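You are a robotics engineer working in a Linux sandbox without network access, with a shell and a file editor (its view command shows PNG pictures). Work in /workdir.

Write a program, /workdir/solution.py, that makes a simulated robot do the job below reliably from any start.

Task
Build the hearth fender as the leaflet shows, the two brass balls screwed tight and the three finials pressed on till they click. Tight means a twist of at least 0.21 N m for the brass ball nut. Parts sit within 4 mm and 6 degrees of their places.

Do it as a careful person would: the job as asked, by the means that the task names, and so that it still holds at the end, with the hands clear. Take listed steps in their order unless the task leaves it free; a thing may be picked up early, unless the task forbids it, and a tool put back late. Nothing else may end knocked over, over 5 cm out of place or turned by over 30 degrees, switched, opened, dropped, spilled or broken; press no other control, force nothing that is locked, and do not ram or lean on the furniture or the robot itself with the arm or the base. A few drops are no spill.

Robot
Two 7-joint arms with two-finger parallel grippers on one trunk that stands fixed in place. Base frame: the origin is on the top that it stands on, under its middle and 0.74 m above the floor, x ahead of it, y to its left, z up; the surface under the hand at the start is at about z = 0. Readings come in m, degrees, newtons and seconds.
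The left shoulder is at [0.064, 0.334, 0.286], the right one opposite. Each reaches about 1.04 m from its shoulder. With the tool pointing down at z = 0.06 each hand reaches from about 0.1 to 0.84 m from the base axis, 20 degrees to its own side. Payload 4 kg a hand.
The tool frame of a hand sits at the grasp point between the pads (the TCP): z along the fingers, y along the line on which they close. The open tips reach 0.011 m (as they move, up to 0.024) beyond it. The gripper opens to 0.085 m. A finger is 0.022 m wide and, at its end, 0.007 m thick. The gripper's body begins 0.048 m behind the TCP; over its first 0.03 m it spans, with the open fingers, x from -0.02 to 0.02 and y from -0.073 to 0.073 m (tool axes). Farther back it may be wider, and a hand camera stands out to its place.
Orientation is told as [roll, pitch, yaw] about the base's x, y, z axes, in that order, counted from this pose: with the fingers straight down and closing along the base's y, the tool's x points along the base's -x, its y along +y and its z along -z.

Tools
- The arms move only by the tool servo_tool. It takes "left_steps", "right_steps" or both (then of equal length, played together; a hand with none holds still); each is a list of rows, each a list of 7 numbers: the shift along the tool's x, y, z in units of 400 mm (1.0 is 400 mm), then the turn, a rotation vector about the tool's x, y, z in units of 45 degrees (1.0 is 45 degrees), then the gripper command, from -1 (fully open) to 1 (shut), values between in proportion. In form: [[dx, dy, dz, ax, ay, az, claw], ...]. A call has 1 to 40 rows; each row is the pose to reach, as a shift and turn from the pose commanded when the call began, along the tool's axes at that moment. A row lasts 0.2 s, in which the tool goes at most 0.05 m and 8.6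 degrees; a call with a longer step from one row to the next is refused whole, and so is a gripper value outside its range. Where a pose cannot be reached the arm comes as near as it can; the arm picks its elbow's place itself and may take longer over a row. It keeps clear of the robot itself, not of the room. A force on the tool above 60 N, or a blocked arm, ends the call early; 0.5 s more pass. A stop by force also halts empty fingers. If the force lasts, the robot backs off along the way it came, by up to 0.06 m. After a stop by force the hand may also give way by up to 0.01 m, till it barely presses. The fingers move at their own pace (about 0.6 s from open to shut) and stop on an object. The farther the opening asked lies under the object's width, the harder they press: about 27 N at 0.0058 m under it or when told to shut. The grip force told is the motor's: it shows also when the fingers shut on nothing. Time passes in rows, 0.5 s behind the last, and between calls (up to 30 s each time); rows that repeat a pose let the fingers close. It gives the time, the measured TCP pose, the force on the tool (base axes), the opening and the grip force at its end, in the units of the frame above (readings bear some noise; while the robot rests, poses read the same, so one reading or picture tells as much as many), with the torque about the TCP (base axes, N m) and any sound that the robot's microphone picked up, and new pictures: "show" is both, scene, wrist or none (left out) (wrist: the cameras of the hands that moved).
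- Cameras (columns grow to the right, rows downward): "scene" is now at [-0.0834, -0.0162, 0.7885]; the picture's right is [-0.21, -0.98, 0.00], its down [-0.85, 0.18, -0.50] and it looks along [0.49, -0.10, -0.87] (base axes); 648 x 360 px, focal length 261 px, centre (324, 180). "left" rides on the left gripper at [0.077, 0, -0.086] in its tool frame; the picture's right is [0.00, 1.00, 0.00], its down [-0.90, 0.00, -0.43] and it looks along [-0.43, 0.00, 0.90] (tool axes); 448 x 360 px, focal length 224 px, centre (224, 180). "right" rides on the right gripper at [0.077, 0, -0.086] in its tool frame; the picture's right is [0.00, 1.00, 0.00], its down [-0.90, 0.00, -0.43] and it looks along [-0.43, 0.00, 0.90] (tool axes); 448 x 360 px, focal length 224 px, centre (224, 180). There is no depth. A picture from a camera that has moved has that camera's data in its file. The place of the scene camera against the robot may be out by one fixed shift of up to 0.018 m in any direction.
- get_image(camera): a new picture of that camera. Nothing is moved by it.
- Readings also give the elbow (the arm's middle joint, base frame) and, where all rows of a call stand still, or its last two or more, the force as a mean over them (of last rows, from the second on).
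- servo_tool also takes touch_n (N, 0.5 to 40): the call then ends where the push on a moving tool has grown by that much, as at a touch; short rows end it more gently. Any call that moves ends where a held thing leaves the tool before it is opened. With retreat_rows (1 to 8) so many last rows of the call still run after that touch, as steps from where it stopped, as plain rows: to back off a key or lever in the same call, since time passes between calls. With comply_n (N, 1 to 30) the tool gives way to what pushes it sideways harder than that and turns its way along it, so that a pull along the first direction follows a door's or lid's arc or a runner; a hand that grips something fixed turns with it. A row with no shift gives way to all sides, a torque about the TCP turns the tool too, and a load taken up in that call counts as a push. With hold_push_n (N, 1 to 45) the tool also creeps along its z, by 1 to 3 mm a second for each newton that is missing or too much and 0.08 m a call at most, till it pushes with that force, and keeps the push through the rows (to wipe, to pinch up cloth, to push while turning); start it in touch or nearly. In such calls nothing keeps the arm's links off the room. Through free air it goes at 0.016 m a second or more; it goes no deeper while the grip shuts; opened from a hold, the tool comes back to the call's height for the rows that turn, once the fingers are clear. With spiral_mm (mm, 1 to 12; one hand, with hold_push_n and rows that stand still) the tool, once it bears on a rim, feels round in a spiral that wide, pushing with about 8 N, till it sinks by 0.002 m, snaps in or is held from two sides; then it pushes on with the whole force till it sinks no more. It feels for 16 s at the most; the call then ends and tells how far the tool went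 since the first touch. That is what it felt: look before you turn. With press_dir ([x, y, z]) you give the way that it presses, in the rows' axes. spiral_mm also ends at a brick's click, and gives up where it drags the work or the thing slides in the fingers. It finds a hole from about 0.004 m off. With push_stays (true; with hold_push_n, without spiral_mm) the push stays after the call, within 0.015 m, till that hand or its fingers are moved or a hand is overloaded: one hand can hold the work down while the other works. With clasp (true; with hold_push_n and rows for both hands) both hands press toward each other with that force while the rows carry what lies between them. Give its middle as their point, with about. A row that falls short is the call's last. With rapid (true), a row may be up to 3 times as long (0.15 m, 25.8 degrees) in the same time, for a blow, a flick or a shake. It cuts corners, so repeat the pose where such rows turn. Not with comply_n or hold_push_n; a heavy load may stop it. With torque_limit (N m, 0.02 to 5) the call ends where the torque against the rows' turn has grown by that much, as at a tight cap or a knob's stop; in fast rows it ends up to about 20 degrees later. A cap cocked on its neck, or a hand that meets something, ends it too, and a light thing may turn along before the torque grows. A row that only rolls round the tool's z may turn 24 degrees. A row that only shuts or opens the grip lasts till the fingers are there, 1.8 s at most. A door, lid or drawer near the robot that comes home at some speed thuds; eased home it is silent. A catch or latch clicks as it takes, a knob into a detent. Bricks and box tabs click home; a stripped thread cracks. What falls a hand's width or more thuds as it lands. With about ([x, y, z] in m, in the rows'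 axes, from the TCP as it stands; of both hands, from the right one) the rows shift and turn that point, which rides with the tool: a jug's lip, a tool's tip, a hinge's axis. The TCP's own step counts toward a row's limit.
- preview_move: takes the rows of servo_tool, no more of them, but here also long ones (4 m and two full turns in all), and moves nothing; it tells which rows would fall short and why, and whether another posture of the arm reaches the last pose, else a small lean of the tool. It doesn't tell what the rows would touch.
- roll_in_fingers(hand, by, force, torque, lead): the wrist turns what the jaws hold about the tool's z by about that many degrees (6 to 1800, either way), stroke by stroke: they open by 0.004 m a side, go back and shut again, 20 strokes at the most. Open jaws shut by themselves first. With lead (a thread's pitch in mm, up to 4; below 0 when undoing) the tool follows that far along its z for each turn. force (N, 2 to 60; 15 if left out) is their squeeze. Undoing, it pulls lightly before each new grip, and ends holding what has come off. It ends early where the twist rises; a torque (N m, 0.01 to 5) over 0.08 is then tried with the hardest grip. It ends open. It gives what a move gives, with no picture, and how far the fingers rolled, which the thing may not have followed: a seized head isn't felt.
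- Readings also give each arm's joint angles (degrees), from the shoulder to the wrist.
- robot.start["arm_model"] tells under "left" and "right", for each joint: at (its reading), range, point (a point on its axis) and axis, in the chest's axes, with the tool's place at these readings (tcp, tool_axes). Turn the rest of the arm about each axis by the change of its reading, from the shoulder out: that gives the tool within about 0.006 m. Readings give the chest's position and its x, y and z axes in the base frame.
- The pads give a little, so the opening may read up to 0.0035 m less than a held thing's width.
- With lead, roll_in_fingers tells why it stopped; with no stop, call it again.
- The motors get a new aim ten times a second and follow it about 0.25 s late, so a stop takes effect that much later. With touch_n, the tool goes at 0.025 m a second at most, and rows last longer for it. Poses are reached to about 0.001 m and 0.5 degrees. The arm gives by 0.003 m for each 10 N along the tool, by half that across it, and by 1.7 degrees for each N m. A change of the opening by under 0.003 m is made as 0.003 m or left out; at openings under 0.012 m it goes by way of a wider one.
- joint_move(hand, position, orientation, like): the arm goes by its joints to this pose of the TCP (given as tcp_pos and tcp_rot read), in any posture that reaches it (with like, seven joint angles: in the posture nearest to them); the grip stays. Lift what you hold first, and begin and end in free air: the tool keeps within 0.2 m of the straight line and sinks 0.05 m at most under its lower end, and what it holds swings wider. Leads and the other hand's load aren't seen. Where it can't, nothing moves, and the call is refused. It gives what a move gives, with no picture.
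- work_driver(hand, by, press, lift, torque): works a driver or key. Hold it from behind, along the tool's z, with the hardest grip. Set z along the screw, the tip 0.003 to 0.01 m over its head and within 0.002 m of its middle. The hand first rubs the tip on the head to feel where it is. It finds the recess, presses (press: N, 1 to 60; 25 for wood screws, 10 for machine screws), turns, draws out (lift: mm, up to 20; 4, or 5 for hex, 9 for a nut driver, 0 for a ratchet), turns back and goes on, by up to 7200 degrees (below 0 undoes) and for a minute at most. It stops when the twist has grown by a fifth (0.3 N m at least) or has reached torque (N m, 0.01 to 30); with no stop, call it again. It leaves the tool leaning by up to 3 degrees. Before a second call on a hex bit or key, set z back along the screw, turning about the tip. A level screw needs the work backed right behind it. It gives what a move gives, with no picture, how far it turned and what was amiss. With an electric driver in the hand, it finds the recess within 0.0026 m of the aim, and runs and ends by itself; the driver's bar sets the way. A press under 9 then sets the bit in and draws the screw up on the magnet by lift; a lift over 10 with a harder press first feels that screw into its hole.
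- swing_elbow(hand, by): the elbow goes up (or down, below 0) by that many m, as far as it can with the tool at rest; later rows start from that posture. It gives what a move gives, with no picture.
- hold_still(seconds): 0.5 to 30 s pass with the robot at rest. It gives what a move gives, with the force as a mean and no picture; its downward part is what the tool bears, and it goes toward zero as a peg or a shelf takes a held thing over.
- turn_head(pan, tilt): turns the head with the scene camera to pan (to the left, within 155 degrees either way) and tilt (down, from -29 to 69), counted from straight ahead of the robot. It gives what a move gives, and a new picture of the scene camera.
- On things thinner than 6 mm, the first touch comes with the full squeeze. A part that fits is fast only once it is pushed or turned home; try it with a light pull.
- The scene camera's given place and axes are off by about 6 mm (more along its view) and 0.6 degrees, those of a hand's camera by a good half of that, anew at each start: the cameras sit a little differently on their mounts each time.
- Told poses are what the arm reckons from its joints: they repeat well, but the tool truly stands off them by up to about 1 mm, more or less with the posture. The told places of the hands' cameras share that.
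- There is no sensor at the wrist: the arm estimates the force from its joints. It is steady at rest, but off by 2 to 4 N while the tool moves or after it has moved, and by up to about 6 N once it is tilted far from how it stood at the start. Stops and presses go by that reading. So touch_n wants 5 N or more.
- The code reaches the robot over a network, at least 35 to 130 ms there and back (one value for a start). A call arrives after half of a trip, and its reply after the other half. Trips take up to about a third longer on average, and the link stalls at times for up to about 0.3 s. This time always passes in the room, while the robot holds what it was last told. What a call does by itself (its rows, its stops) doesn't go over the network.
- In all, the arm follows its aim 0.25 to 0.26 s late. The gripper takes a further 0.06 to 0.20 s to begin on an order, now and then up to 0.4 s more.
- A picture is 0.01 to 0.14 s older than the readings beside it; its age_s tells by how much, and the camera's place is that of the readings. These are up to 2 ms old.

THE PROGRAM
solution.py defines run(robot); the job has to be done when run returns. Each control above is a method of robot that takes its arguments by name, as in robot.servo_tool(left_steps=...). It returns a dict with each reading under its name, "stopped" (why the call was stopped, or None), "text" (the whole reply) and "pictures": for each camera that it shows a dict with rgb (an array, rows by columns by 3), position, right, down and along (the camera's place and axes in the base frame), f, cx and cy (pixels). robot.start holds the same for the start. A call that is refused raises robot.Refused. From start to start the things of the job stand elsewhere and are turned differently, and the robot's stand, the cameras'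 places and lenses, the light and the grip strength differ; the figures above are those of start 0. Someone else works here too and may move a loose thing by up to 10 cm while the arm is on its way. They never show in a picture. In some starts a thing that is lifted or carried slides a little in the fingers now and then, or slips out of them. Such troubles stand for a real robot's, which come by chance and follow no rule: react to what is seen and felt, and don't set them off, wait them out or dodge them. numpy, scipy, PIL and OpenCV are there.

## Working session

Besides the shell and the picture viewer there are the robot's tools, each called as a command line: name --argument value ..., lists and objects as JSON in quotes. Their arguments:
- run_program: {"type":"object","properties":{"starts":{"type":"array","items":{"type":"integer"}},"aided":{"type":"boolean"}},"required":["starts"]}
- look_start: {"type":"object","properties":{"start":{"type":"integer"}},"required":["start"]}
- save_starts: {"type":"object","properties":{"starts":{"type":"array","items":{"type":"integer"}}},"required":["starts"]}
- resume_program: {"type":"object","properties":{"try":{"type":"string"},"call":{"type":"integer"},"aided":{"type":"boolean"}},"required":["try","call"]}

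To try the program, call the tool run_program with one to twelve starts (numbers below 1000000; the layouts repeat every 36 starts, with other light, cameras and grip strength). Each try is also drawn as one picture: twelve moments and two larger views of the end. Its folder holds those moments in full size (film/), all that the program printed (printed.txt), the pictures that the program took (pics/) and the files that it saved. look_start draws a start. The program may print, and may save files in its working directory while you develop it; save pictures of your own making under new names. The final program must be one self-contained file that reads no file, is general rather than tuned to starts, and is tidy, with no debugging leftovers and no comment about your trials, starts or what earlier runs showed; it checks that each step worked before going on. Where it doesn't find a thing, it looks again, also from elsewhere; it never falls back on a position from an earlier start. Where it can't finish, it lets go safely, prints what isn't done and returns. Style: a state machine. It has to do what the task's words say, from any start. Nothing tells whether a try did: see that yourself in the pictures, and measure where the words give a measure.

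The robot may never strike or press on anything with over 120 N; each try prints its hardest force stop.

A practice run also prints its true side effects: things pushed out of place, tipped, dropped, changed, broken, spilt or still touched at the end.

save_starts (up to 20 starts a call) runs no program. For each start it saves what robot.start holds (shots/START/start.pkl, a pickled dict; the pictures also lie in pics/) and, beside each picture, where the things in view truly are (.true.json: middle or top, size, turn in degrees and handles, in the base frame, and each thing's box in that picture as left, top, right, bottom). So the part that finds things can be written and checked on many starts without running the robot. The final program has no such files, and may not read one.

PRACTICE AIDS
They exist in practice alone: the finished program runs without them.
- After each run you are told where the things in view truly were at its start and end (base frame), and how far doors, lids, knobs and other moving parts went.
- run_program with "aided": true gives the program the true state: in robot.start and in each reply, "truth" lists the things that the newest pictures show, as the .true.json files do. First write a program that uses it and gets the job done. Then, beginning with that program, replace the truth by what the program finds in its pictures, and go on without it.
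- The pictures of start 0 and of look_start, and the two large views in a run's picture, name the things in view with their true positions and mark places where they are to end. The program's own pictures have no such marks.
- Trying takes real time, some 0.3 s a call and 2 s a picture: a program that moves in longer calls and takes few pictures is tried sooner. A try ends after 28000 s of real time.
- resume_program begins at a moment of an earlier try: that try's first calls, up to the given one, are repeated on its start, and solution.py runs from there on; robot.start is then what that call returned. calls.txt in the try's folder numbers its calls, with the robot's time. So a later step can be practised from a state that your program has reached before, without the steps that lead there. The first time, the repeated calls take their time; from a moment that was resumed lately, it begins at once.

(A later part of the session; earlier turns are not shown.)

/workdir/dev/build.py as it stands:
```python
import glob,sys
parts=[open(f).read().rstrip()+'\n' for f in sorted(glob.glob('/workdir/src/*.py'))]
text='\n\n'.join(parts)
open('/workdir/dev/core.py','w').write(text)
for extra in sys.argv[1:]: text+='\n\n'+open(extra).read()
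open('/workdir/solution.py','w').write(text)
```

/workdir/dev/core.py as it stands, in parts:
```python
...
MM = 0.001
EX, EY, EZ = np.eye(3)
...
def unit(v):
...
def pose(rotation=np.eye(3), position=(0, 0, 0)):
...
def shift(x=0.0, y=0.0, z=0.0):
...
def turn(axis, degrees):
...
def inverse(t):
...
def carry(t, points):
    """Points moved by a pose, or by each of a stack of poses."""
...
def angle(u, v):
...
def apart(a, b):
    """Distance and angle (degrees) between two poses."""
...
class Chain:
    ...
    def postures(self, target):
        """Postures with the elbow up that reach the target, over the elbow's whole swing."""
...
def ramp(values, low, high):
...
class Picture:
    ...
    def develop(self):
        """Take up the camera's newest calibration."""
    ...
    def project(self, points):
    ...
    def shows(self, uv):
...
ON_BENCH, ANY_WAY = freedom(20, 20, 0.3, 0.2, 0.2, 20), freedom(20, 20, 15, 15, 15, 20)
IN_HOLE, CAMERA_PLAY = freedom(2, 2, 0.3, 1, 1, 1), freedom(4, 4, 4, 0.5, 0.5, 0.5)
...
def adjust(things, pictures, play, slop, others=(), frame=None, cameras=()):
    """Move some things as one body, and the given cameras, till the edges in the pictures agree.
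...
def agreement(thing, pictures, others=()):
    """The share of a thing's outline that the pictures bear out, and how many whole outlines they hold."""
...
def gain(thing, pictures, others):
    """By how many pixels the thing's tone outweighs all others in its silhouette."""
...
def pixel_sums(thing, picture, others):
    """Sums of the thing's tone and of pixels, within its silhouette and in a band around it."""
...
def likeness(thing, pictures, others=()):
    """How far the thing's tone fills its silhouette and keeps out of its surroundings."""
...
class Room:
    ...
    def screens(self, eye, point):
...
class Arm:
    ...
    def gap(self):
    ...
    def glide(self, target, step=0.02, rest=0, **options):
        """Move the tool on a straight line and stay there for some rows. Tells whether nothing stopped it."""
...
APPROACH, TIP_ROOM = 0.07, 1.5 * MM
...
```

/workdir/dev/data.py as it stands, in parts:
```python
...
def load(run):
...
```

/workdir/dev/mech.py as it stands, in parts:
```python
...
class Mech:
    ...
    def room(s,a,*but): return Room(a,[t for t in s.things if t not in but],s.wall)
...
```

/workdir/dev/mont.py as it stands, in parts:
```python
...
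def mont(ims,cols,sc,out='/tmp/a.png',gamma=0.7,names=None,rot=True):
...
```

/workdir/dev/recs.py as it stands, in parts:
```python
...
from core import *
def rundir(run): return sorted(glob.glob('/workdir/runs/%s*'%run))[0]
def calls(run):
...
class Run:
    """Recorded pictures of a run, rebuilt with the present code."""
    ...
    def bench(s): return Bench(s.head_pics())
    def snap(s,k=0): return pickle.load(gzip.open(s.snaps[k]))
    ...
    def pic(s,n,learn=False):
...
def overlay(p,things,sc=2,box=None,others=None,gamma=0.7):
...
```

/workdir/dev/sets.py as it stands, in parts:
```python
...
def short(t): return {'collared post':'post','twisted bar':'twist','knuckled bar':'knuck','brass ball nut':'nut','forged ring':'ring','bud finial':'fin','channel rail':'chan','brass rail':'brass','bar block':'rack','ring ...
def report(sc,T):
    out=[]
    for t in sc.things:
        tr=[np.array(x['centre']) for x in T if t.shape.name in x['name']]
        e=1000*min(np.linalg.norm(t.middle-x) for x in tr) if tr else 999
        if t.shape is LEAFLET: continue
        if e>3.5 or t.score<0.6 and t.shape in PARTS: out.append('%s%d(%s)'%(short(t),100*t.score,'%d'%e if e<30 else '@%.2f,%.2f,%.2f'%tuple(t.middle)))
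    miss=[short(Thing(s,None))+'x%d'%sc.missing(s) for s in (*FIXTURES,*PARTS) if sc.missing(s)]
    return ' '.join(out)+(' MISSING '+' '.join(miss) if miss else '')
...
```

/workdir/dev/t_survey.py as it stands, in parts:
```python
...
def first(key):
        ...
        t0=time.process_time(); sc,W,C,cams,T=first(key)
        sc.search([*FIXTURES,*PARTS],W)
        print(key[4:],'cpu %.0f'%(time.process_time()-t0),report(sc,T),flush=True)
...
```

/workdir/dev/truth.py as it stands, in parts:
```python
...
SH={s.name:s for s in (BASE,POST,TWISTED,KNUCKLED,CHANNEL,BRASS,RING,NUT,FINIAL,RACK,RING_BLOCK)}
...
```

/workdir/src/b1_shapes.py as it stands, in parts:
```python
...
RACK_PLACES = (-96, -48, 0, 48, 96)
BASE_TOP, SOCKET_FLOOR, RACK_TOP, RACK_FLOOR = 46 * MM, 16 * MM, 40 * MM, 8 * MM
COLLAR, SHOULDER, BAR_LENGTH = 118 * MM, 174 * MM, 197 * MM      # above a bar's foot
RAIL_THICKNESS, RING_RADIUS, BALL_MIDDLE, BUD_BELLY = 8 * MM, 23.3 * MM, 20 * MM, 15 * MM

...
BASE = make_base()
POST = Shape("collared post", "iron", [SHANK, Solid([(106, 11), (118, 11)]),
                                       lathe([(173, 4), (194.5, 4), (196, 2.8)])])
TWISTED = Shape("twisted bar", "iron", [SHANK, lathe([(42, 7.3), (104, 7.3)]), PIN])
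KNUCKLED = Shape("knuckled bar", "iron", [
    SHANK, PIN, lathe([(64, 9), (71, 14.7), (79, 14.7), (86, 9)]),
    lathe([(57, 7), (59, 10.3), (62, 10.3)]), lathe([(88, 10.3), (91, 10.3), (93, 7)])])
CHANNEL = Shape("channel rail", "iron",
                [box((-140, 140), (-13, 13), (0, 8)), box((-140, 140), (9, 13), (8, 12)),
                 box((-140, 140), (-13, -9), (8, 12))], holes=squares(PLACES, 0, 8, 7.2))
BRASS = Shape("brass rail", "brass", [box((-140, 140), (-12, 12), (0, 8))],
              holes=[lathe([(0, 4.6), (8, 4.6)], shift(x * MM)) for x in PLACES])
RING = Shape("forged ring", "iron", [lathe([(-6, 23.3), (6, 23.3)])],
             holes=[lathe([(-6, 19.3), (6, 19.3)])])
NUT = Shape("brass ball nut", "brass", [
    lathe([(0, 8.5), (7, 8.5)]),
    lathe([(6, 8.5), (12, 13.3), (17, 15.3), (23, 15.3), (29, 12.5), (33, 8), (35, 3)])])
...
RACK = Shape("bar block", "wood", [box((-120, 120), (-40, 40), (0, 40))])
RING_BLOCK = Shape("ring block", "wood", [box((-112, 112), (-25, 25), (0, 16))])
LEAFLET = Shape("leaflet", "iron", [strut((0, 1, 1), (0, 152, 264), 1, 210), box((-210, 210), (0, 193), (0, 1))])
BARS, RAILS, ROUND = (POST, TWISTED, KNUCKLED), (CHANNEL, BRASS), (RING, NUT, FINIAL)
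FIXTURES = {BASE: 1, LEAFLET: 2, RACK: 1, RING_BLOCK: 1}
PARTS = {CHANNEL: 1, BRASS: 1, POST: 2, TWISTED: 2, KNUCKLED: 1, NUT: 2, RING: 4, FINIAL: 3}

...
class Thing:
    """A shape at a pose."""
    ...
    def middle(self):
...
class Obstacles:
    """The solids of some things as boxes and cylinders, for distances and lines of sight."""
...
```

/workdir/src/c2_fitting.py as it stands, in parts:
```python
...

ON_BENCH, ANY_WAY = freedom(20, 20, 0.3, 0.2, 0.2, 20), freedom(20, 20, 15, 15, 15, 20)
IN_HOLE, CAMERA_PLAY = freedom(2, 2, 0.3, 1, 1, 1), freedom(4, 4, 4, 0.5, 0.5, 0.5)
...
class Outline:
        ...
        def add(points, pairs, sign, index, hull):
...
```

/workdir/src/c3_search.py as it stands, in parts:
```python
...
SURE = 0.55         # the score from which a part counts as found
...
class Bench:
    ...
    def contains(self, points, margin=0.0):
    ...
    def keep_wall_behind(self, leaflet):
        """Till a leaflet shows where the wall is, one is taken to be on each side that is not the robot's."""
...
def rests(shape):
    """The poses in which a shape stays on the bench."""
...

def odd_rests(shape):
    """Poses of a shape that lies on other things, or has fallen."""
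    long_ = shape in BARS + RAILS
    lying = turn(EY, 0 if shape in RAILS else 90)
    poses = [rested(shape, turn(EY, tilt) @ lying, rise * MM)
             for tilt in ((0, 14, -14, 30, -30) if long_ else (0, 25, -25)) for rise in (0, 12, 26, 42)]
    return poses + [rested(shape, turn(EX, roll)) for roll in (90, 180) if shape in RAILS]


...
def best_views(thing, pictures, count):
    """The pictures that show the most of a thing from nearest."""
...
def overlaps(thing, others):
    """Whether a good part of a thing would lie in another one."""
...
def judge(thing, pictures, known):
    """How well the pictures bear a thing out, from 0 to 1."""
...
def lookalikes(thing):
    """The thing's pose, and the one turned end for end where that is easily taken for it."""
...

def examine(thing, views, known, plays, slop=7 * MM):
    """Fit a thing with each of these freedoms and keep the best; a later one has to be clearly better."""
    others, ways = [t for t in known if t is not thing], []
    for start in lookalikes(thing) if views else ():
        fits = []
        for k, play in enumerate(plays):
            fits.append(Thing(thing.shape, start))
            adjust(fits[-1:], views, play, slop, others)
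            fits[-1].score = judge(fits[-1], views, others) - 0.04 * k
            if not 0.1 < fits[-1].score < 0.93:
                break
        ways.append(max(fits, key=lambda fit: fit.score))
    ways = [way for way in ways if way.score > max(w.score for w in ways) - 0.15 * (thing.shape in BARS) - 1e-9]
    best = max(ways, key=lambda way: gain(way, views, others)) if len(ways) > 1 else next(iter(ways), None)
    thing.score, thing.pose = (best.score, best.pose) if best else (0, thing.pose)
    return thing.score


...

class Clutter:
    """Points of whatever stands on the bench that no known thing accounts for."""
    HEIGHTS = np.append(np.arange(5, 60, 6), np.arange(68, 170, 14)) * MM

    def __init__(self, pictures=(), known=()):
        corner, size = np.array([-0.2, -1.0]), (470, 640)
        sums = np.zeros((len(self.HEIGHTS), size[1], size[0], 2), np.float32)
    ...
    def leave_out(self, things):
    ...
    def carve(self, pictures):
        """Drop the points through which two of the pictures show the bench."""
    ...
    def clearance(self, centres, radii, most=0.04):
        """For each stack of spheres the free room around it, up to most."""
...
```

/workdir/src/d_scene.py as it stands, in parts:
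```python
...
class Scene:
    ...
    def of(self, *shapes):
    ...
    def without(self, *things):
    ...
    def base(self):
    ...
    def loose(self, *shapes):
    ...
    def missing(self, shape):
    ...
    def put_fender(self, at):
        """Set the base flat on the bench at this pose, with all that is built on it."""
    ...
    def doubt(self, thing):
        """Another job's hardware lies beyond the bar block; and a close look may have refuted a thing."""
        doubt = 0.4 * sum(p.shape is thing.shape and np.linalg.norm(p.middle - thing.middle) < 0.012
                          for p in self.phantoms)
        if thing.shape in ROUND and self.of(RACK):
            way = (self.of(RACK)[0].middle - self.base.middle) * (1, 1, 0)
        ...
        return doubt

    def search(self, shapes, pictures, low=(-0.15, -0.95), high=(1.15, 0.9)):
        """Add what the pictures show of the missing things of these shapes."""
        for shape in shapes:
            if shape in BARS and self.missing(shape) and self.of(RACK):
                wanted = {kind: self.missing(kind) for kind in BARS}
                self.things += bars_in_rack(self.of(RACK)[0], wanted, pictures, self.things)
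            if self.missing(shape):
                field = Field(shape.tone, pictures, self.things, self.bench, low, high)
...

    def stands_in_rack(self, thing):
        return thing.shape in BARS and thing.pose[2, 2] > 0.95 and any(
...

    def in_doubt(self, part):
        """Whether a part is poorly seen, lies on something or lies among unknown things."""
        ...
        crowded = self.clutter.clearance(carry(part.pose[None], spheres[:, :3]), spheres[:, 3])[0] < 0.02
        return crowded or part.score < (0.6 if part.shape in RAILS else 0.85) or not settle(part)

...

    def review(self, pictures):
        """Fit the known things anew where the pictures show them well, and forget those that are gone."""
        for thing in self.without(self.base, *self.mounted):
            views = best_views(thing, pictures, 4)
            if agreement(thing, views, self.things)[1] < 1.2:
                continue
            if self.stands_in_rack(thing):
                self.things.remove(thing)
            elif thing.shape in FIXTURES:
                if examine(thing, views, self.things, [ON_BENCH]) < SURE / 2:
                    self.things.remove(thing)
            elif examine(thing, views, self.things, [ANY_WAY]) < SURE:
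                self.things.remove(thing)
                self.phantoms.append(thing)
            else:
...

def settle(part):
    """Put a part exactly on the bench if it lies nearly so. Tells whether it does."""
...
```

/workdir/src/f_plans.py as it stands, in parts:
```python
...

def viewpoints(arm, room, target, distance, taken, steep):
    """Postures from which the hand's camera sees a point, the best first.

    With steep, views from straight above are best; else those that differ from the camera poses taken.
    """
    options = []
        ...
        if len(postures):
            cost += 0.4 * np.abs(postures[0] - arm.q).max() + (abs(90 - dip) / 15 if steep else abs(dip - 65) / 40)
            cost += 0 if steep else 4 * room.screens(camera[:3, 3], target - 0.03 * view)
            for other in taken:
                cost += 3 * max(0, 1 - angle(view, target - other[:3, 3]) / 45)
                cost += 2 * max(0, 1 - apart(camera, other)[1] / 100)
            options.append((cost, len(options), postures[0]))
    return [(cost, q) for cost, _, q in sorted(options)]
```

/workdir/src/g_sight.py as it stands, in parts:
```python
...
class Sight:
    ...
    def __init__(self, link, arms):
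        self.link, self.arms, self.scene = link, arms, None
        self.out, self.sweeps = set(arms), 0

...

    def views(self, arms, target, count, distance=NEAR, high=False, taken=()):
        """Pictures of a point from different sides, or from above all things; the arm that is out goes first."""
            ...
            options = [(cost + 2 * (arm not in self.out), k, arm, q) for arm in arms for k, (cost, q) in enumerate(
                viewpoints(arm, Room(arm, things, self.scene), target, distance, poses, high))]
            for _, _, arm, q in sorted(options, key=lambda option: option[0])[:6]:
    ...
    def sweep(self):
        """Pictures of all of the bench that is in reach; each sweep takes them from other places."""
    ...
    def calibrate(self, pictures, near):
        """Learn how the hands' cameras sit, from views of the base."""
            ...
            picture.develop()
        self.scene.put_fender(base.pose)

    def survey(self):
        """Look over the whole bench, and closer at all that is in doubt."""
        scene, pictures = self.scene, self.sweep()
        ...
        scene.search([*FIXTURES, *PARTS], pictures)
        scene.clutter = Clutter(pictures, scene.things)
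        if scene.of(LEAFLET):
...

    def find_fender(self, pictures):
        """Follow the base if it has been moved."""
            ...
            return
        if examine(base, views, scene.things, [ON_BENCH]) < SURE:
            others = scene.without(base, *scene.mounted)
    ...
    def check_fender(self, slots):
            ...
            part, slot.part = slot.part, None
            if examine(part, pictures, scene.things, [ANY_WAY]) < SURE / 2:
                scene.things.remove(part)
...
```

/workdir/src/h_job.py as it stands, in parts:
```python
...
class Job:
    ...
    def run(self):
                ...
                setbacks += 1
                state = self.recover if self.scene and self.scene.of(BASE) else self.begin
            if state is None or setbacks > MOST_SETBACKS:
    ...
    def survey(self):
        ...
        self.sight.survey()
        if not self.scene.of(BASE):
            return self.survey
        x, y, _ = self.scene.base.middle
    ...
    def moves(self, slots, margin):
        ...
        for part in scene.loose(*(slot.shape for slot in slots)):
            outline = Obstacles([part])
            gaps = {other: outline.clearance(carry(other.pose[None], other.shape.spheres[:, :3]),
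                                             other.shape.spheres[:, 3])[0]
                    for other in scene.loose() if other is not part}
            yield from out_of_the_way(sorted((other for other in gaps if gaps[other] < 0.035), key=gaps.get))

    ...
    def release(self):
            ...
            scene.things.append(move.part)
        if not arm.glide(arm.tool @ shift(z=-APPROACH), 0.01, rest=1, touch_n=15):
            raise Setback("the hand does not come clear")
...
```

View /tmp/a.png

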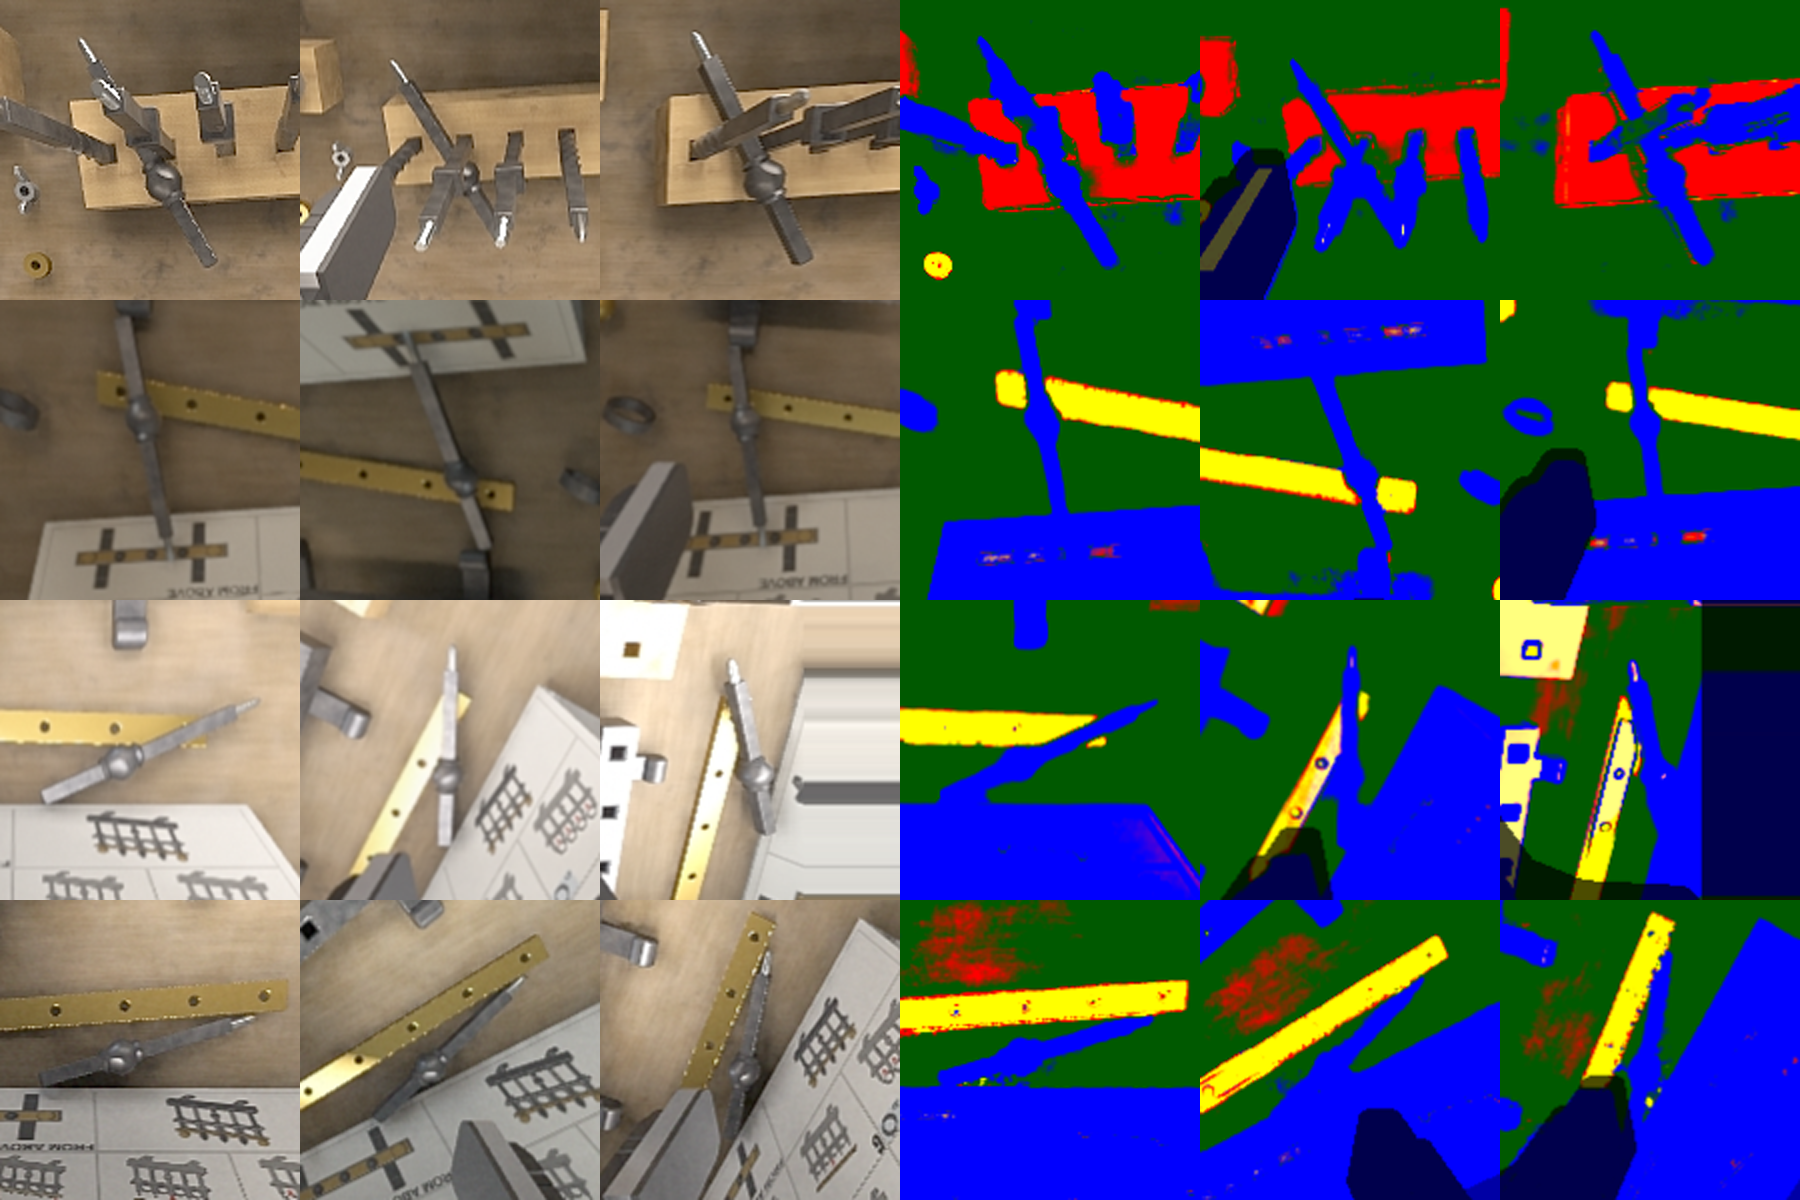

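```bash
cd /workdir && python3 - <<'E'
s=open('src/b1_shapes.py').read()
s=s.replace("PARTS = {CHANNEL: 1, BRASS: 1, POST: 2, TWISTED: 2, KNUCKLED: 1,","PARTS = {CHANNEL: 1, BRASS: 1, KNUCKLED: 1, POST: 2, TWISTED: 2,")
open('src/b1_shapes.py','w').write(s)

s=open('src/c3_search.py').read()
s=s.replace('''def odd_rests(shape):''','''def nearest_rest(thing):
    """The resting pose that is nearest to a thing's own, and how far its farthest corner is from there."""
    shape, axis, options = thing.shape, thing.pose[:3, 2], []
    for rest in rests(shape):
        tilt = angle(rest[:3, 2], EZ if axis[2] >= 0 or shape not in (RING, BRASS) else -EZ)
        at = (shift(*thing.middle[:2], carry(rest, shape.middle)[2])
              @ turn(np.cross(EZ, axis) + 1e-9 * EX, tilt - angle(axis, EZ)) @ shift(*-thing.middle) @ thing.pose)
        options.append((at, np.linalg.norm(carry(at - thing.pose, shape.vertices), axis=1).max()))
    return min(options, key=lambda option: option[1])


def odd_rests(shape):''')
a=s.index('def examine('); b=s.index('class Clutter:')
s=s[:a]+'''def gap(thing, others):
    """The free room around a thing."""
    spheres = thing.shape.spheres
    return Obstacles(others).clearance(carry(thing.pose[None], spheres[:, :3]), spheres[:, 3])[0]


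def examine(thing, views, known, slop=7 * MM):
    """Fit and score a thing. A part is taken to rest on the bench unless another pose is clearly better."""
    shape, others, ways = thing.shape, [t for t in known if t is not thing], []

    def fitted(start, play):
        fit = Thing(shape, start)
        adjust([fit], views, play, slop, others)
        fit.score = judge(fit, views, others)
        return fit

    for start in lookalikes(thing) if views else ():
        rest, distance = nearest_rest(Thing(shape, start))
        fits = [fitted(rest, ON_BENCH)] if distance < 12 * MM or shape not in PARTS else []
        if shape in PARTS and (not fits or 0.1 < fits[0].score < 0.93 or distance > MM):
            fits.append(fitted(start, ANY_WAY))
            fits[-1].score -= 0.03 if gap(fits[-1], others) < 6 * MM else 0.15
            rest, distance = nearest_rest(fits[-1])
            if distance < 8 * MM:
                fits.append(fitted(rest, ON_BENCH))
        ways.append(max(fits, key=lambda fit: fit.score))
    ways = [way for way in ways if way.score >= max(w.score for w in ways) - 0.15 * (shape in BARS)]
    best = max(ways, key=lambda way: gain(way, views, others)) if len(ways) > 1 else next(iter(ways), None)
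    thing.score, thing.pose = (best.score, best.pose) if best else (0, thing.pose)
    if shape in BARS and thing.score > SURE / 2:
        evidence = kind_evidence(thing, views, others)
        thing.score -= 0.3 * ramp(max(evidence.values()) - evidence[shape], 0, 0.03)
    return thing.score


def discover(shape, count, field, pictures, known, doubt):
    """Up to so many things of this shape that are not yet known, the surest first."""
    tried, found = [], []

    def accept(score):
        for thing in sorted(tried, key=lambda t: -t.score):
            if thing.score > score and len(found) < count and not overlaps(thing, known + found):
                found.append(thing)

    for poses in (rests, odd_rests)[:1 + (shape in PARTS)]:
        if len(found) < count:
            proposals = [(contrast - doubt(Thing(shape, at)), Thing(shape, at))
                         for rest in poses(shape) for contrast, at in field.proposals(shape, rest, 2 * count + 6)]
            things = (thing for _, thing in sorted(proposals, key=lambda p: -p[0]) if not overlaps(thing, known + found))
            for thing in itertools.islice(things, 3 * count + 8):
                examine(thing, best_views(thing, pictures, 5), known + found)
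                thing.score -= doubt(thing)
                tried.append(thing)
                accept(0.88)
                if len(found) == count:
                    break
            accept(0.72)
    accept(SURE if shape in PARTS else SURE / 2)
    return found


def kind_evidence(bar, pictures, others):
    """For each kind of bar, how much better than a twisted one it explains the pictures of this bar."""
    sums = {shape: sum(pixel_sums(Thing(shape, bar.pose), p, others) for p in pictures) for shape in BARS}
    filled, inner, spilt, band = sums[TWISTED] + (0, 10, 0, 10)
    limit = 0.55 * filled / inner + 0.45 * spilt / band
    return {shape: (s[0] - sums[TWISTED][0] - limit * (s[1] - sums[TWISTED][1])) / inner for shape, s in sums.items()}


def side_views(rack, pictures):
    """The best of the pictures in which the bars in the block stand apart."""
    row = Thing(RACK, shift(z=0.09) @ rack.pose)
    pictures = [p for p in pictures if abs(unit(p.eye - row.middle) @ rack.pose[:3, 1]) > 0.25]
    return [p for p in best_views(row, pictures, 4) if p.shows(p.project(row.middle))]


def bars_in_rack(rack, missing, views, known):
    """The missing bars that stand in the holes of the block."""
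    bars = [Thing(TWISTED, rack.pose @ shift(x * MM, 0, RACK_FLOOR)) for x in RACK_PLACES]
    evidence, found = {}, []
    for bar in bars:
        others = [t for t in known + bars if t not in (rack, bar)]
        adjust([bar], views, IN_HOLE, 4 * MM, others + [rack], bar.pose)
        bar.score = np.subtract(*likeness(bar, views, others))
        evidence[bar] = kind_evidence(bar, views, others)
    bars = sorted((bar for bar in bars if bar.score > 0.27), key=lambda bar: -bar.score)
    for shape, least in ((KNUCKLED, 0.04), (POST, 0.0), (TWISTED, 0.0)):
        likely = [bar for bar in bars if bar not in found and evidence[bar][shape] >= least]
        for bar in sorted(likely, key=lambda bar: -evidence[bar][shape])[:missing[shape]]:
            bar.shape = shape
            found.append(bar)
    return found


'''+s[b:]
open('src/c3_search.py','w').write(s)

s=open('src/d_scene.py').read()
s=s.replace('''        """Another job's hardware lies beyond the bar block; and a close look may have refuted a thing."""
        doubt = 0.4 * sum(p.shape is thing.shape and np.linalg.norm(p.middle - thing.middle) < 0.012
                          for p in self.phantoms)
''','''        """Another job's hardware lies beyond the bar block; the bench's edge or a close look may speak against a thing."""
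        doubt = 0.4 * sum(p.shape is thing.shape and np.linalg.norm(p.middle - thing.middle) < 0.012
                          for p in self.phantoms)
        doubt += 0.3 * (not self.bench.contains(thing.middle, 0.04))
''')
s=s.replace('''            if shape in BARS and self.missing(shape) and self.of(RACK):
                wanted = {kind: self.missing(kind) for kind in BARS}
                self.things += bars_in_rack(self.of(RACK)[0], wanted, pictures, self.things)
''','')
s=s.replace('''    def stands_in_rack(self''','''    def read_rack(self, pictures):
        """Tell anew which bars stand in the block, if the pictures show that."""
        for rack in self.of(RACK):
            views = side_views(rack, pictures)
            if views:
                self.things = [thing for thing in self.things if not self.stands_in_rack(thing)]
                self.things += bars_in_rack(rack, {kind: self.missing(kind) for kind in BARS}, views, self.things)

    def stands_in_rack(self''')
s=s.replace("or not settle(part)","or nearest_rest(part)[1] > MM")
a=s.index('    def review(')
s=s[:a]+'''    def review(self, pictures):
        """Fit the known things anew where the pictures show them well, and forget those that are gone."""
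        standing = [thing for thing in self.things if self.stands_in_rack(thing)]
        for thing in self.without(self.base, *self.mounted, *standing):
            views, before = best_views(thing, pictures, 4), thing.pose
            if agreement(thing, views, self.things)[1] < 1.2:
                continue
            riders = standing if thing.shape is RACK else []
            if examine(thing, views, self.things) < (SURE if thing.shape in PARTS else SURE / 2):
                self.things = self.without(thing, *riders)
                self.phantoms += [thing] * (thing.shape in PARTS)
            for bar in riders:
                bar.pose = thing.pose @ inverse(before) @ bar.pose
'''
open('src/d_scene.py','w').write(s)

s=open('src/f_plans.py').read()
s=s.replace('''def viewpoints(arm, room, target, distance, taken, steep):
    """Postures from which the hand's camera sees a point, the best first.

    With steep, views from straight above are best; else those that differ from the camera poses taken.
    """''','''def viewpoints(arm, room, target, distance, taken, steep, across=None):
    """Postures from which the hand's camera sees a point, the best first; they differ from the camera poses taken.

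    With steep, the distance is the camera's height, and it looks straight down or else aslant along across.
    """''')
s=s.replace('''            cost += 0.4 * np.abs(postures[0] - arm.q).max() + (abs(90 - dip) / 15 if steep else abs(dip - 65) / 40)
            cost += 0 if steep else 4 * room.screens(camera[:3, 3], target - 0.03 * view)
''','''            cost += 0.4 * np.abs(postures[0] - arm.q).max()
            if steep:
                cost += abs(90 - dip) / 15 if across is None else 12 * max(0, 0.48 - abs(view @ across))
            else:
                cost += abs(dip - 65) / 40 + 4 * room.screens(camera[:3, 3], target - 0.03 * view)
''')
open('src/f_plans.py','w').write(s)

s=open('src/g_sight.py').read()
s=s.replace("high=False, taken=()):","high=False, taken=(), across=None):").replace("target, distance, poses, high))]","target, distance, poses, high, across))]")
a=s.index('    def survey(self):'); b=s.index('    def find_fender(')
s=s[:a]+'''    def look_at_rack(self, pictures):
        """Add views across the block while a bar is still to be set, and see which bars stand in it."""
        scene = self.scene
        for rack in scene.of(RACK) if scene.loose(*BARS) or any(map(scene.missing, BARS)) else ():
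            pictures += self.views(self.arms, rack.middle + 0.08 * EZ, 2, 0.33, high=True, across=rack.pose[:3, 1])
            scene.read_rack(pictures)

    def survey(self):
        """Look over the whole bench, and closer at all that is in doubt."""
        scene, pictures = self.scene, self.sweep()
        if scene.of(BASE):
            self.find_fender(pictures)
            scene.review(pictures)
        else:
            scene.search([BASE], pictures)
            if not scene.of(BASE):
                return
            self.calibrate(pictures, near=False)
        scene.search(FIXTURES, pictures)
        if scene.of(LEAFLET):
            scene.bench.keep_wall_behind(max(scene.of(LEAFLET), key=lambda leaflet: leaflet.score))
        self.look_at_rack(pictures)
        if not self.calibrated:
            if self.sweeps < 2 and not (scene.of(LEAFLET) and scene.loose(*BARS)):
                return      # the hands go no lower till the tall things are known
            scene.clutter = Clutter(pictures, scene.things)
            self.calibrate(pictures, near=True)
            scene.review(pictures)
            scene.read_rack(pictures)
        scene.search([*FIXTURES, *PARTS], pictures)
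        scene.clutter = Clutter(pictures, scene.things)
        inspected = []
        for _ in range(3):
            fresh = [part for part in scene.loose() if part not in inspected and scene.in_doubt(part)]
            if inspected and not fresh:
                break
            for part in fresh:
                pictures += self.views(self.arms, part.middle, 3 if part.shape in BARS else 2)
            scene.review(pictures)
            scene.search(PARTS, pictures)
            inspected += fresh + [scene.base]
        scene.clutter = Clutter(pictures, scene.things)

    def look_around(self, place):
        """Bring the scene up to date around a place."""
        scene = self.scene
        place = place * (1, 1, 0)
        pictures = self.views(self.arms, place + 0.02 * EZ, 3, 0.33)
        if pictures:
            self.find_fender(pictures)
            scene.review(pictures)
            scene.search([RACK, RING_BLOCK], pictures, place - 0.25, place + 0.25)
            if any(np.linalg.norm(rack.middle - place) < 0.22 for rack in scene.of(RACK)):
                self.look_at_rack(pictures)
            scene.search(PARTS, pictures, place - 0.25, place + 0.25)
            scene.clutter.carve(pictures)
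            scene.clutter.leave_out(scene.things)

'''+s[b:]
s=s.replace("self.out, self.sweeps = set(arms), 0","self.out, self.sweeps, self.calibrated = set(arms), 0, False")
s=s.replace("        self.scene.put_fender(base.pose)\n\n    def look_at_rack","        self.scene.put_fender(base.pose)\n        self.calibrated = near\n\n    def look_at_rack")
s=s.replace("scene.things, [ON_BENCH])","scene.things)").replace("scene.things, [ANY_WAY])","scene.things)")
open('src/g_sight.py','w').write(s)
s=open('src/h_job.py').read()
s=s.replace("scene.things, [ON_BENCH])","scene.things)")
s=s.replace("        if not self.scene.of(BASE):\n            return self.survey","        if not self.sight.calibrated:\n            return self.survey")
s=s.replace("state = self.recover if self.scene and self.scene.of(BASE) else self.begin","state = self.recover if self.sight.calibrated else self.begin")
s=s.replace('''            outline = Obstacles([part])
            gaps = {other: outline.clearance(carry(other.pose[None], other.shape.spheres[:, :3]),
                                             other.shape.spheres[:, 3])[0]
                    for other in scene.loose() if other is not part}
''','''            gaps = {other: gap(other, [part]) for other in scene.loose() if other is not part}
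''')
open('src/h_job.py','w').write(s)
s=open('dev/t_survey.py').read()
a=s.index("        sc.search([*FIXTURES,*PARTS],W)")
s=s[:a]+'''        sc.search(FIXTURES,W); sc.read_rack(W)
        if C:
            ch=sum((best_views(sc.base,[p for p in C if p.camera is cams[k]],4) for k in('left','right')),[])
            adjust([sc.base],ch,ON_BENCH,0.005,cameras=[cams['left'],cams['right']])
            for p in W+C: p.develop()
            sc.review(W+ch); sc.read_rack(W)
        sc.search([*FIXTURES,*PARTS],W)
        print(key[4:],'cpu %.0f'%(time.process_time()-t0),report(sc,T),flush=True)
        if C:
            sc.review(W+C); sc.search(PARTS,W+C)
            print('      all',report(sc,T),flush=True)
'''
open('dev/t_survey.py','w').write(s)
s=open('dev/sets.py').read()
s=s.replace("        if e>3.5 or t.score<0.6 and t.shape in PARTS:","        if t.shape in FIXTURES and e>100 and t.score>0.5 or t.shape is NUT and e>50 and t.score>0.8 and len(tr)<2: continue\n        if t.shape in PARTS and not sc.stands_in_rack(t) and nearest_rest(t)[1]>0.001: out.append('[%s tilt %.0f]'%(short(t),angle(t.pose[:3,2],EZ)))\n        if e>3.5 or t.score<0.6 and t.shape in PARTS and not sc.stands_in_rack(t):").replace("for s in (*FIXTURES,*PARTS) if sc.missing(s)]","for s in (*FIXTURES,*PARTS) if sc.missing(s)>(s is LEAFLET)]")
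open('dev/sets.py','w').write(s)
E
python3 dev/build.py; (python3 dev/t_survey.py old > /tmp/w/o1.txt 2>&1 &) ; timeout 560 python3 dev/t_survey.py new 2>&1; cat /tmp/w/o1.txt
```

```text
Traceback (most recent call last):
  File "/workdir/dev/t_survey.py", line 14, in <module>
    sc.search(FIXTURES,W); sc.read_rack(W)
                           ~~~~~~~~~~~~^^^
  File "/workdir/dev/core.py", line 1233, in read_rack
    views = side_views(rack, pictures)
  File "/workdir/dev/core.py", line 1079, in side_views
    return [p for p in best_views(row, pictures, 4) if p.shows(p.project(row.middle))]
                                                       ~~~~~~~^^^^^^^^^^^^^^^^^^^^^^^
  File "/workdir/dev/core.py", line 489, in shows
    return lookup(self.clear, uv) > 0.99
           ~~~~~~^^^^^^^^^^^^^^^^
  File "/workdir/dev/core.py", line 418, in lookup
    return values.reshape(-1, *image.shape[2:])[:len(flat)].reshape(*uv.shape[:-1], *image.shape[2:])
           ~~~~~~~~~~~~~~~~~~~~~~~~~~~~~~~~~~~~~~~~~~~~~~~~~~~~~~~~^^^^^^^^^^^^^^^^^^^^^^^^^^^^^^^^^^
TypeError: reshape() takes exactly 1 argument (0 given)
Traceback (most recent call last):
  File "/workdir/dev/t_survey.py", line 14, in <module>
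    sc.search(FIXTURES,W); sc.read_rack(W)
                           ~~~~~~~~~~~~^^^
  File "/workdir/dev/core.py", line 1233, in read_rack
    views = side_views(rack, pictures)
  File "/workdir/dev/core.py", line 1079, in side_views
    return [p for p in best_views(row, pictures, 4) if p.shows(p.project(row.middle))]
                                                       ~~~~~~~^^^^^^^^^^^^^^^^^^^^^^^
  File "/workdir/dev/core.py", line 489, in shows
    return lookup(self.clear, uv) > 0.99
           ~~~~~~^^^^^^^^^^^^^^^^
  File "/workdir/dev/core.py", line 418, in lookup
    return values.reshape(-1, *image.shape[2:])[:len(flat)].reshape(*uv.shape[:-1], *image.shape[2:])
           ~~~~~~~~~~~~~~~~~~~~~~~~~~~~~~~~~~~~~~~~~~~~~~~~~~~~~~~~^^^^^^^^^^^^^^^^^^^^^^^^^^^^^^^^^^
TypeError: reshape() takes exactly 1 argument (0 given)
```

```bash
cd /workdir && python3 dev/slides.py 015 2.5 | cut -c1-260; grep -h -B4 -A1 "SETBACK" runs/015_start{0,3,7}/log.txt | grep -v PRINT | cut -c1-230 | head -70
```

```text
start0 bud finia e lift 1,2,1 t+0 | lifted 1,2,1 t+0 | side 1,-1,1 t+1 | elease 1,-0,1 t+0
start1 collared  e lift -1,-1,0 t+1 | lifted -1,-1,1 t+0 | side -1,-0,3 t+0 | over -1,-2,3 t+0 | over -1,-1,2 t+0 | elease -0,-1,3 t+1
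start1 collared  e lift -2,-1,0 t+1 | lifted -2,-0,1 t+1 | side -2,-0,3 t+0 | over -2,-2,4 t+0 | over -2,-2,2 t+0 | elease -2,-2,3 t+1
start1 knuckled  e lift 1,-0,2 t+0 | lifted 0,-0,1 t+0 | side 2,0,5 t+4 | over 1,1,1 t+0 | over 1,0,1 t+0 | elease 2,0,1 t+0
start1 channel r e lift -1,0,0 t+0 | lifted -1,-0,1 t+0 | side -2,0,1 t+0 | over -1,-2,-0 t+0 | elease -2,-3,0 t+0
start1 brass bal e lift -2,0,-3 t-19 | lifted -2,-0,-2 t-19 | side -2,0,-2 t+19 | over -2,1,-2 t+19 |  screw -2,1,-3 t+16 | elease 1,0,-1 t-1
tart10 brass bal e lift -2,0,-0 t+0 | lifted -2,0,0 t+0 | side -2,1,0 t+0 | over -2,-1,0 t+1 |  screw -2,-2,-0 t+0 | elease 1,-2,-1 t-1
tart11 brass bal e lift -0,-1,-0 t+0 | lifted -0,-0,-0 t+0 | side -0,0,-0 t+0 | over -0,0,0 t+0 |  screw -0,-0,-0 t+1 | elease -1,-0,2 t-1
tart12 collared  e lift -0,-0,0 t+1 | lifted 1,-0,17 t+0 | side 1,0,17 t+0 | over 1,1,0 t+1 | over 1,1,1 t+1 | elease 1,0,0 t+0
start3 brass rai e lift -2,0,1 t-3 | lifted -2,0,2 t-3 | side -2,0,1 t+3 | over -1,-1,1 t+2 | elease -2,-1,1 t+0 | side 1,1,-0 t+0 | side 1,1,0 t+0 |  screw 0,0,-0 t+0
start7 brass rai e lift 1,0,0 t-4 | lifted 2,0,0 t-4 | side 2,0,0 t+3 | over 2,1,-0 t+3 | elease 1,1,0 t+3
start7 brass bal e lift -4,-1,-0 t-27 | lifted -4,-0,0 t-27 | side -4,-0,-0 t+27 | over -0,2,-0 t+26 |  screw -0,1,-0 t+27 | elease 3,2,-2 t+0
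  TRUE before release bud finial in tool [-2.5, -1.8, -1.7] tilt 0 believed 1 gap 0.0237
== release cpu 78 real 2151
  #607 servo l t1415 [0.3422, -0.1708, 0.2105] [-148.4, -88.6, 148.7] F [-0.6, -2.2, -1.5] g 0.0405  
  #608 servo l t1416 [0.3271, -0.1698, 0.2071] [-172.3, -89.1, 172.4] F [-0.1, -1.5, -2.0] g 0.0405 {'touch_n': 15} stopped in row 3 (left hand): TOUCH
!! SETBACK the hand does not come clear
--
  TRUE before release bud finial in tool [0.2, -0.0, 0.3] tilt 1 believed 1 gap 0.0237
== release cpu 79 real 2178
  #612 servo r t1481 [0.3487, 0.0696, 0.2131] [145.8, -88.7, -161.4] F [-0.2, -0.8, -1.9] g 0.0403  
  #613 servo r t1483 [0.3343, 0.0725, 0.2084] [167.2, -89.1, 177.0] F [0.6, -0.8, -3.0] g 0.0403 {'touch_n': 15} stopped in row 3 (right hand): TOUCH
!! SETBACK the hand does not come clear
--
== grip cpu 59 real 1109
  #472 servo r t856 [0.4886, -0.388, 0.0781] [0.3, 0.0, -95.5] F [-0.1, -1.9, -0.6] g 0.0553  
  #473 servo r t859 [0.4879, -0.3888, 0.033] [0.2, 0.3, -95.8] F [0.6, -0.6, -1.3] g 0.0553 {'touch_n': 10} 
  #474 servo r t860 [0.4884, -0.3888, 0.0331] [-0.2, 0.2, -95.8] F [-0.1, -1.3, -0.5] g 0.0  
!! SETBACK the fingers did not shut on the brass ball nut
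--
  #559 joint r t1460 [0.5574, -0.2322, 0.3156] [-0.5, -41.7, 61.9] F [0.2, -3.0, -0.6] g 0.0479  
  #560 joint r t1465 [0.4074, -0.2012, 0.061] [-0.1, 57.8, -113.3] F [1.0, -3.5, -2.3] g 0.0479  
  #561 servo r t1466 [0.4084, -0.2013, 0.0608] [0.1, 57.8, -113.1] F [1.4, -3.1, -2.3] g 0.0479  
  #563 pic right
!! SETBACK the bud finial is not where it was
  pre bud finial [0.434, -0.141, 0.013] z[-0.38, -0.88, 0.29] 0.97 support [0.34, 95.0] moved [0.0, 0.0, 0.0] [0.0, 0.0, 0.0] err [-0.5, -4.2, 0.8] 
--
  TRUE before release bud finial in tool [-1.2, -0.8, 0.3] tilt 1 believed 1 gap 0.0234
== release cpu 76 real 2284
  #599 servo r t1528 [0.3483, 0.0681, 0.211] [154.0, -88.7, -168.3] F [0.4, -2.7, -2.9] g 0.0403  
  #600 servo r t1529 [0.3417, 0.0689, 0.2083] [163.5, -89.0, -177.9] F [-0.5, -4.1, -1.7] g 0.0403 {'touch_n': 15} stopped in row 2 (right hand): TOUCH
!! SETBACK the hand does not come clear
```

```bash
cd /workdir && python3 - <<'E'
s=open('src/c1_pictures.py').read()
s=s.replace(".reshape(*uv.shape[:-1], *image.shape[2:])",".reshape(uv.shape[:-1] + image.shape[2:])")
open('src/c1_pictures.py','w').write(s)
s=open('src/b1_shapes.py').read()
s=s.replace("20 * MM, 15 * MM","20 * MM, 18 * MM")
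open('src/b1_shapes.py','w').write(s)
s=open('src/h_job.py').read()
s=s.replace("if not arm.glide(arm.tool @ shift(z=-APPROACH), 0.01, rest=1, touch_n=15):","if not arm.glide(shift(z=8 * MM) @ arm.tool @ shift(z=-APPROACH), 0.01, rest=1, touch_n=15):")
open('src/h_job.py','w').write(s)
E
python3 dev/build.py; (python3 dev/t_survey.py old > /tmp/w/o1.txt 2>&1 &) ; timeout 570 python3 dev/t_survey.py new 2>&1; cat /tmp/w/o1.txt
```

```text
start0 cpu 30 [chan tilt 0] [brass tilt 0]
      all 
start1 cpu 34 twist61(3) [knuck tilt 95]
      all twist61(3) [knuck tilt 95]
start10 cpu 29 twist62(4) [chan tilt 0] [brass tilt 0]
      all twist62(4)
start11 cpu 37 post56(3) post59(5) twist59(4) twist50(4)
      all post59(5) twist59(4) [knuck tilt 95] [nut tilt 0]
start12 cpu 30 [brass tilt 0]
      all 
start2 cpu 43 [chan tilt 0] [brass tilt 0] fin93(3)
      all [brass tilt 0] [nut tilt 0]
start3 cpu 40 [brass tilt 0] [knuck tilt 95]
      all [chan tilt 0]
start4 cpu 44 nut98(4) [ring tilt 40] ring81(21) [ring tilt 72] ring61(@0.33,-0.39,0.02) [fin tilt 122] fin84(29)
      all post52(3) twist73(4) twist87(3) nut79(@0.41,-0.39,0.01) nut97(6) ring84(4) ring81(4)
start7 cpu 31 
      all 
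start8 cpu 36 [chan tilt 0] [brass tilt 0]
      all [brass tilt 1] [knuck tilt 96] knuck97(3)
start0 cpu 25 [brass tilt 0]
start13 cpu 28 [knuck tilt 90]
start5 cpu 30 [knuck tilt 97] knuck94(3)
start17 cpu 25 
start19 cpu 33 rack48(@0.83,-0.09,0.02) post75(5) post77(3) twist55(7) [chan tilt 0] chan75(4) [brass tilt 0] ring72(@0.99,0.11,0.02)
start21 cpu 40 brass61(23) [knuck tilt 99] twist68(@0.34,0.74,0.01)
start23 cpu 32 [brass tilt 0]
start26 cpu 36 [brass tilt 0] nut94(5)
start28 cpu 34 [ring tilt 91] ring82(4)
start29 cpu 34 
start30 cpu 36 
start32 cpu 46 rack31(@0.36,0.36,0.02) twist32(10) [chan tilt 0] [brass tilt 0] twist89(7) fin92(5)
```

```bash
cd /workdir && grep -n -B7 -A3 "SETBACK" runs/015_start1/log.txt | grep -v "PRINT\|TRUE\| pic " | cut -c1-250 | head -90
```

```text
374-  #242 servo l t455 [0.2576, 0.0277, 0.0703] [0.1, -0.2, 90.8] F [-0.3, -0.7, -0.2] g 0.0499  
375-  #243 servo l t458 [0.2579, 0.0275, 0.0256] [0.1, -0.2, 90.8] F [1.8, 0.9, 0.6] g 0.0499 {'touch_n': 10} 
376-  #244 servo l t460 [0.2577, 0.027, 0.0258] [0.0, 0.3, 90.5] F [-1.1, -1.1, 0.0] g 0.0259  
379-== lift cpu 42 real 585
380-  #246 servo l t462 [0.2576, 0.0268, 0.0809] [0.1, 0.0, 90.4] F [0.0, -0.6, -0.6] g 0.0 {'touch_n': 18} stopped in row 12 (left hand): the held thing left the tool; the commanded pose is now the measured one
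381:!! SETBACK the channel rail has slipped out
383-== recover cpu 42 real 589
384-  #247 servo l t463 [0.2576, 0.0267, 0.0809] [0.1, 0.0, 90.4] F [0.2, -0.8, -0.5] g 0.0099  
--
911-== lift cpu 69 real 2029
912-  #566 servo l t1358 [0.1904, -0.2293, 0.0805] [-0.3, -1.2, -154.5] F [-0.2, 0.4, -2.2] g 0.0237 {'touch_n': 18} 
915-== bring cpu 69 real 2034
916-  #568 joint l t1360 [0.1951, -0.1868, 0.0814] [-0.3, -1.1, -166.3] F [1.4, -1.1, -1.3] g 0.0  stopped (left hand): the held thing left the tool; the commanded pose is now the measured one
917:!! SETBACK the left arm was stopped on its way: stopped (left hand): the held thing left the tool; the commanded pose is now the measured one
919-== recover cpu 69 real 2037
920-  #569 servo l t1361 [0.1949, -0.1869, 0.0813] [-0.3, -1.2, -166.4] F [1.3, -1.1, -1.1] g 0.0099  
--
953-== approach cpu 80 real 2074
954-  #578 servo l t1393 [0.1392, -0.1544, 0.249] [-0.1, -18.4, -29.9] F [2.5, 0.1, 1.0] g 0.0483  
955-  #579 joint l t1398 [0.3011, -0.0561, 0.4129] [4.1, 8.1, 96.4] F [1.1, 0.9, 0.4] g 0.0483  
956-  #580 joint l t1402 [0.4599, 0.1076, 0.1672] [15.5, -16.8, -130.1] F [3.2, 0.4, -0.5] g 0.0483  
957-  #581 joint l t1403 [0.4592, 0.1071, 0.0981] [15.5, -16.9, -130.1] F [2.8, 0.7, -1.1] g 0.0483  
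958-  #582 servo l t1404 [0.459, 0.1071, 0.0981] [15.9, -16.4, -130.2] F [3.2, 1.5, -0.4] g 0.0483  
960:!! SETBACK the bud finial is not where it was
961-  pre bud finial [0.465, 0.08, 0.019] z[0.59, 0.81, -0.04] 0.87 support [0.24, 97.0] moved [0.0, 0.0, 0.0] [0.0, 0.0, 0.0] err [-6.9, -2.3, 6.8] 
963-== recover cpu 80 real 2096
--
1010-  #605 servo r t1454 [0.4697, 0.0764, 0.0264] [-0.1, -1.1, 58.6] F [-0.5, -0.6, 2.7] g 0.0483 {'touch_n': 10} 
1011-  #606 servo r t1455 [0.469, 0.0761, 0.0251] [0.3, -0.7, 58.6] F [0.7, 0.3, 1.7] g 0.0483  
1012-  #607 servo r t1456 [0.469, 0.0762, 0.0254] [0.3, -0.8, 58.6] F [0.7, 0.3, 1.9] g 0.0237  
1015-== lift cpu 83 real 2147
1016-  #609 servo r t1458 [0.4691, 0.076, 0.0684] [0.3, -0.9, 58.6] F [-0.6, 0.0, 0.0] g 0.0 {'touch_n': 18} stopped in row 9 (right hand): the held thing left the tool; the commanded pose is now the measured one
1017:!! SETBACK the bud finial has slipped out
1019-== recover cpu 83 real 2150
1020-  #610 servo r t1460 [0.4692, 0.0758, 0.0683] [0.3, -0.8, 58.6] F [-0.9, -0.3, -0.3] g 0.0099  
```

```bash
cd /workdir && sed -i 's/ON_BENCH, ANY_WAY = freedom(20, 20, 0.3, 0.2, 0.2, 20)/ON_BENCH, ANY_WAY = freedom(20, 20, 0.02, 0.02, 0.02, 20)/' src/c2_fitting.py && python3 dev/build.py && cat > dev/cases.py <<'E'
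import os; os.environ['OPENBLAS_NUM_THREADS']='1'
import sys; sys.path[:0]=['/workdir/dev']
from recs import *
cv2.setNumThreads(1)
def read(run):
    f=open(rundir(run)+'/cases.pkl','rb')
    while True:
        try: yield pickle.load(f)
        except Exception: return
def cases(run,kinds):
    R=Run(run+'/' if False else run); R.bench; last=None
    for k,(e,c) in R.snap()['cams'].items(): R.cams[k].error=e; R.cams[k].bench_colour=lambda c=c:c
    for c in read(run):
        if c['kind']=='before lift': last=c
        if c['kind'] not in kinds: continue
        c['pick']=last; c['R']=R; c['run']=run
        c['T']=[Thing(SH[n],p) for n,p in c['things']]
        yield c
def true_load(c):
    sh=SH[c['load'][0]]; h=Thing(sh,c['tool']@c['load'][1]); x=[x for x in c['truth'] or () if sh.name in x['name']]
    if not x: return None
    x=min(x,key=lambda x:np.linalg.norm(h.middle-x['centre']))
    return x if np.linalg.norm(h.middle-x['centre'])<0.06 else None
E
sed -i "s|def rundir(run): return sorted(glob.glob('/workdir/runs/%s\*'%run))\[0\]|def rundir(run): return sorted(glob.glob('/workdir/runs/%s*'%run))[0]|" dev/recs.py
cat > /tmp/w/l1.py <<'E'
import sys; sys.path[:0]=['/workdir/dev']
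from cases import *
ims=[]
for run in sys.argv[1:]:
    seen=set()
    for c in cases(run,['load']):
        if c['load'][0] in seen: continue
        seen.add(c['load'][0]); p=c['R'].pic(c['n']); h=Thing(SH[c['load'][0]],c['tool']@c['load'][1])
        ims.append(overlay(p,[h],1)[:,140:308]); 
mont(ims,8,1.4,rot=False,gamma=1)
E
python3 /tmp/w/l1.py 015_start1 015_start10
```

```text
(no output)
```

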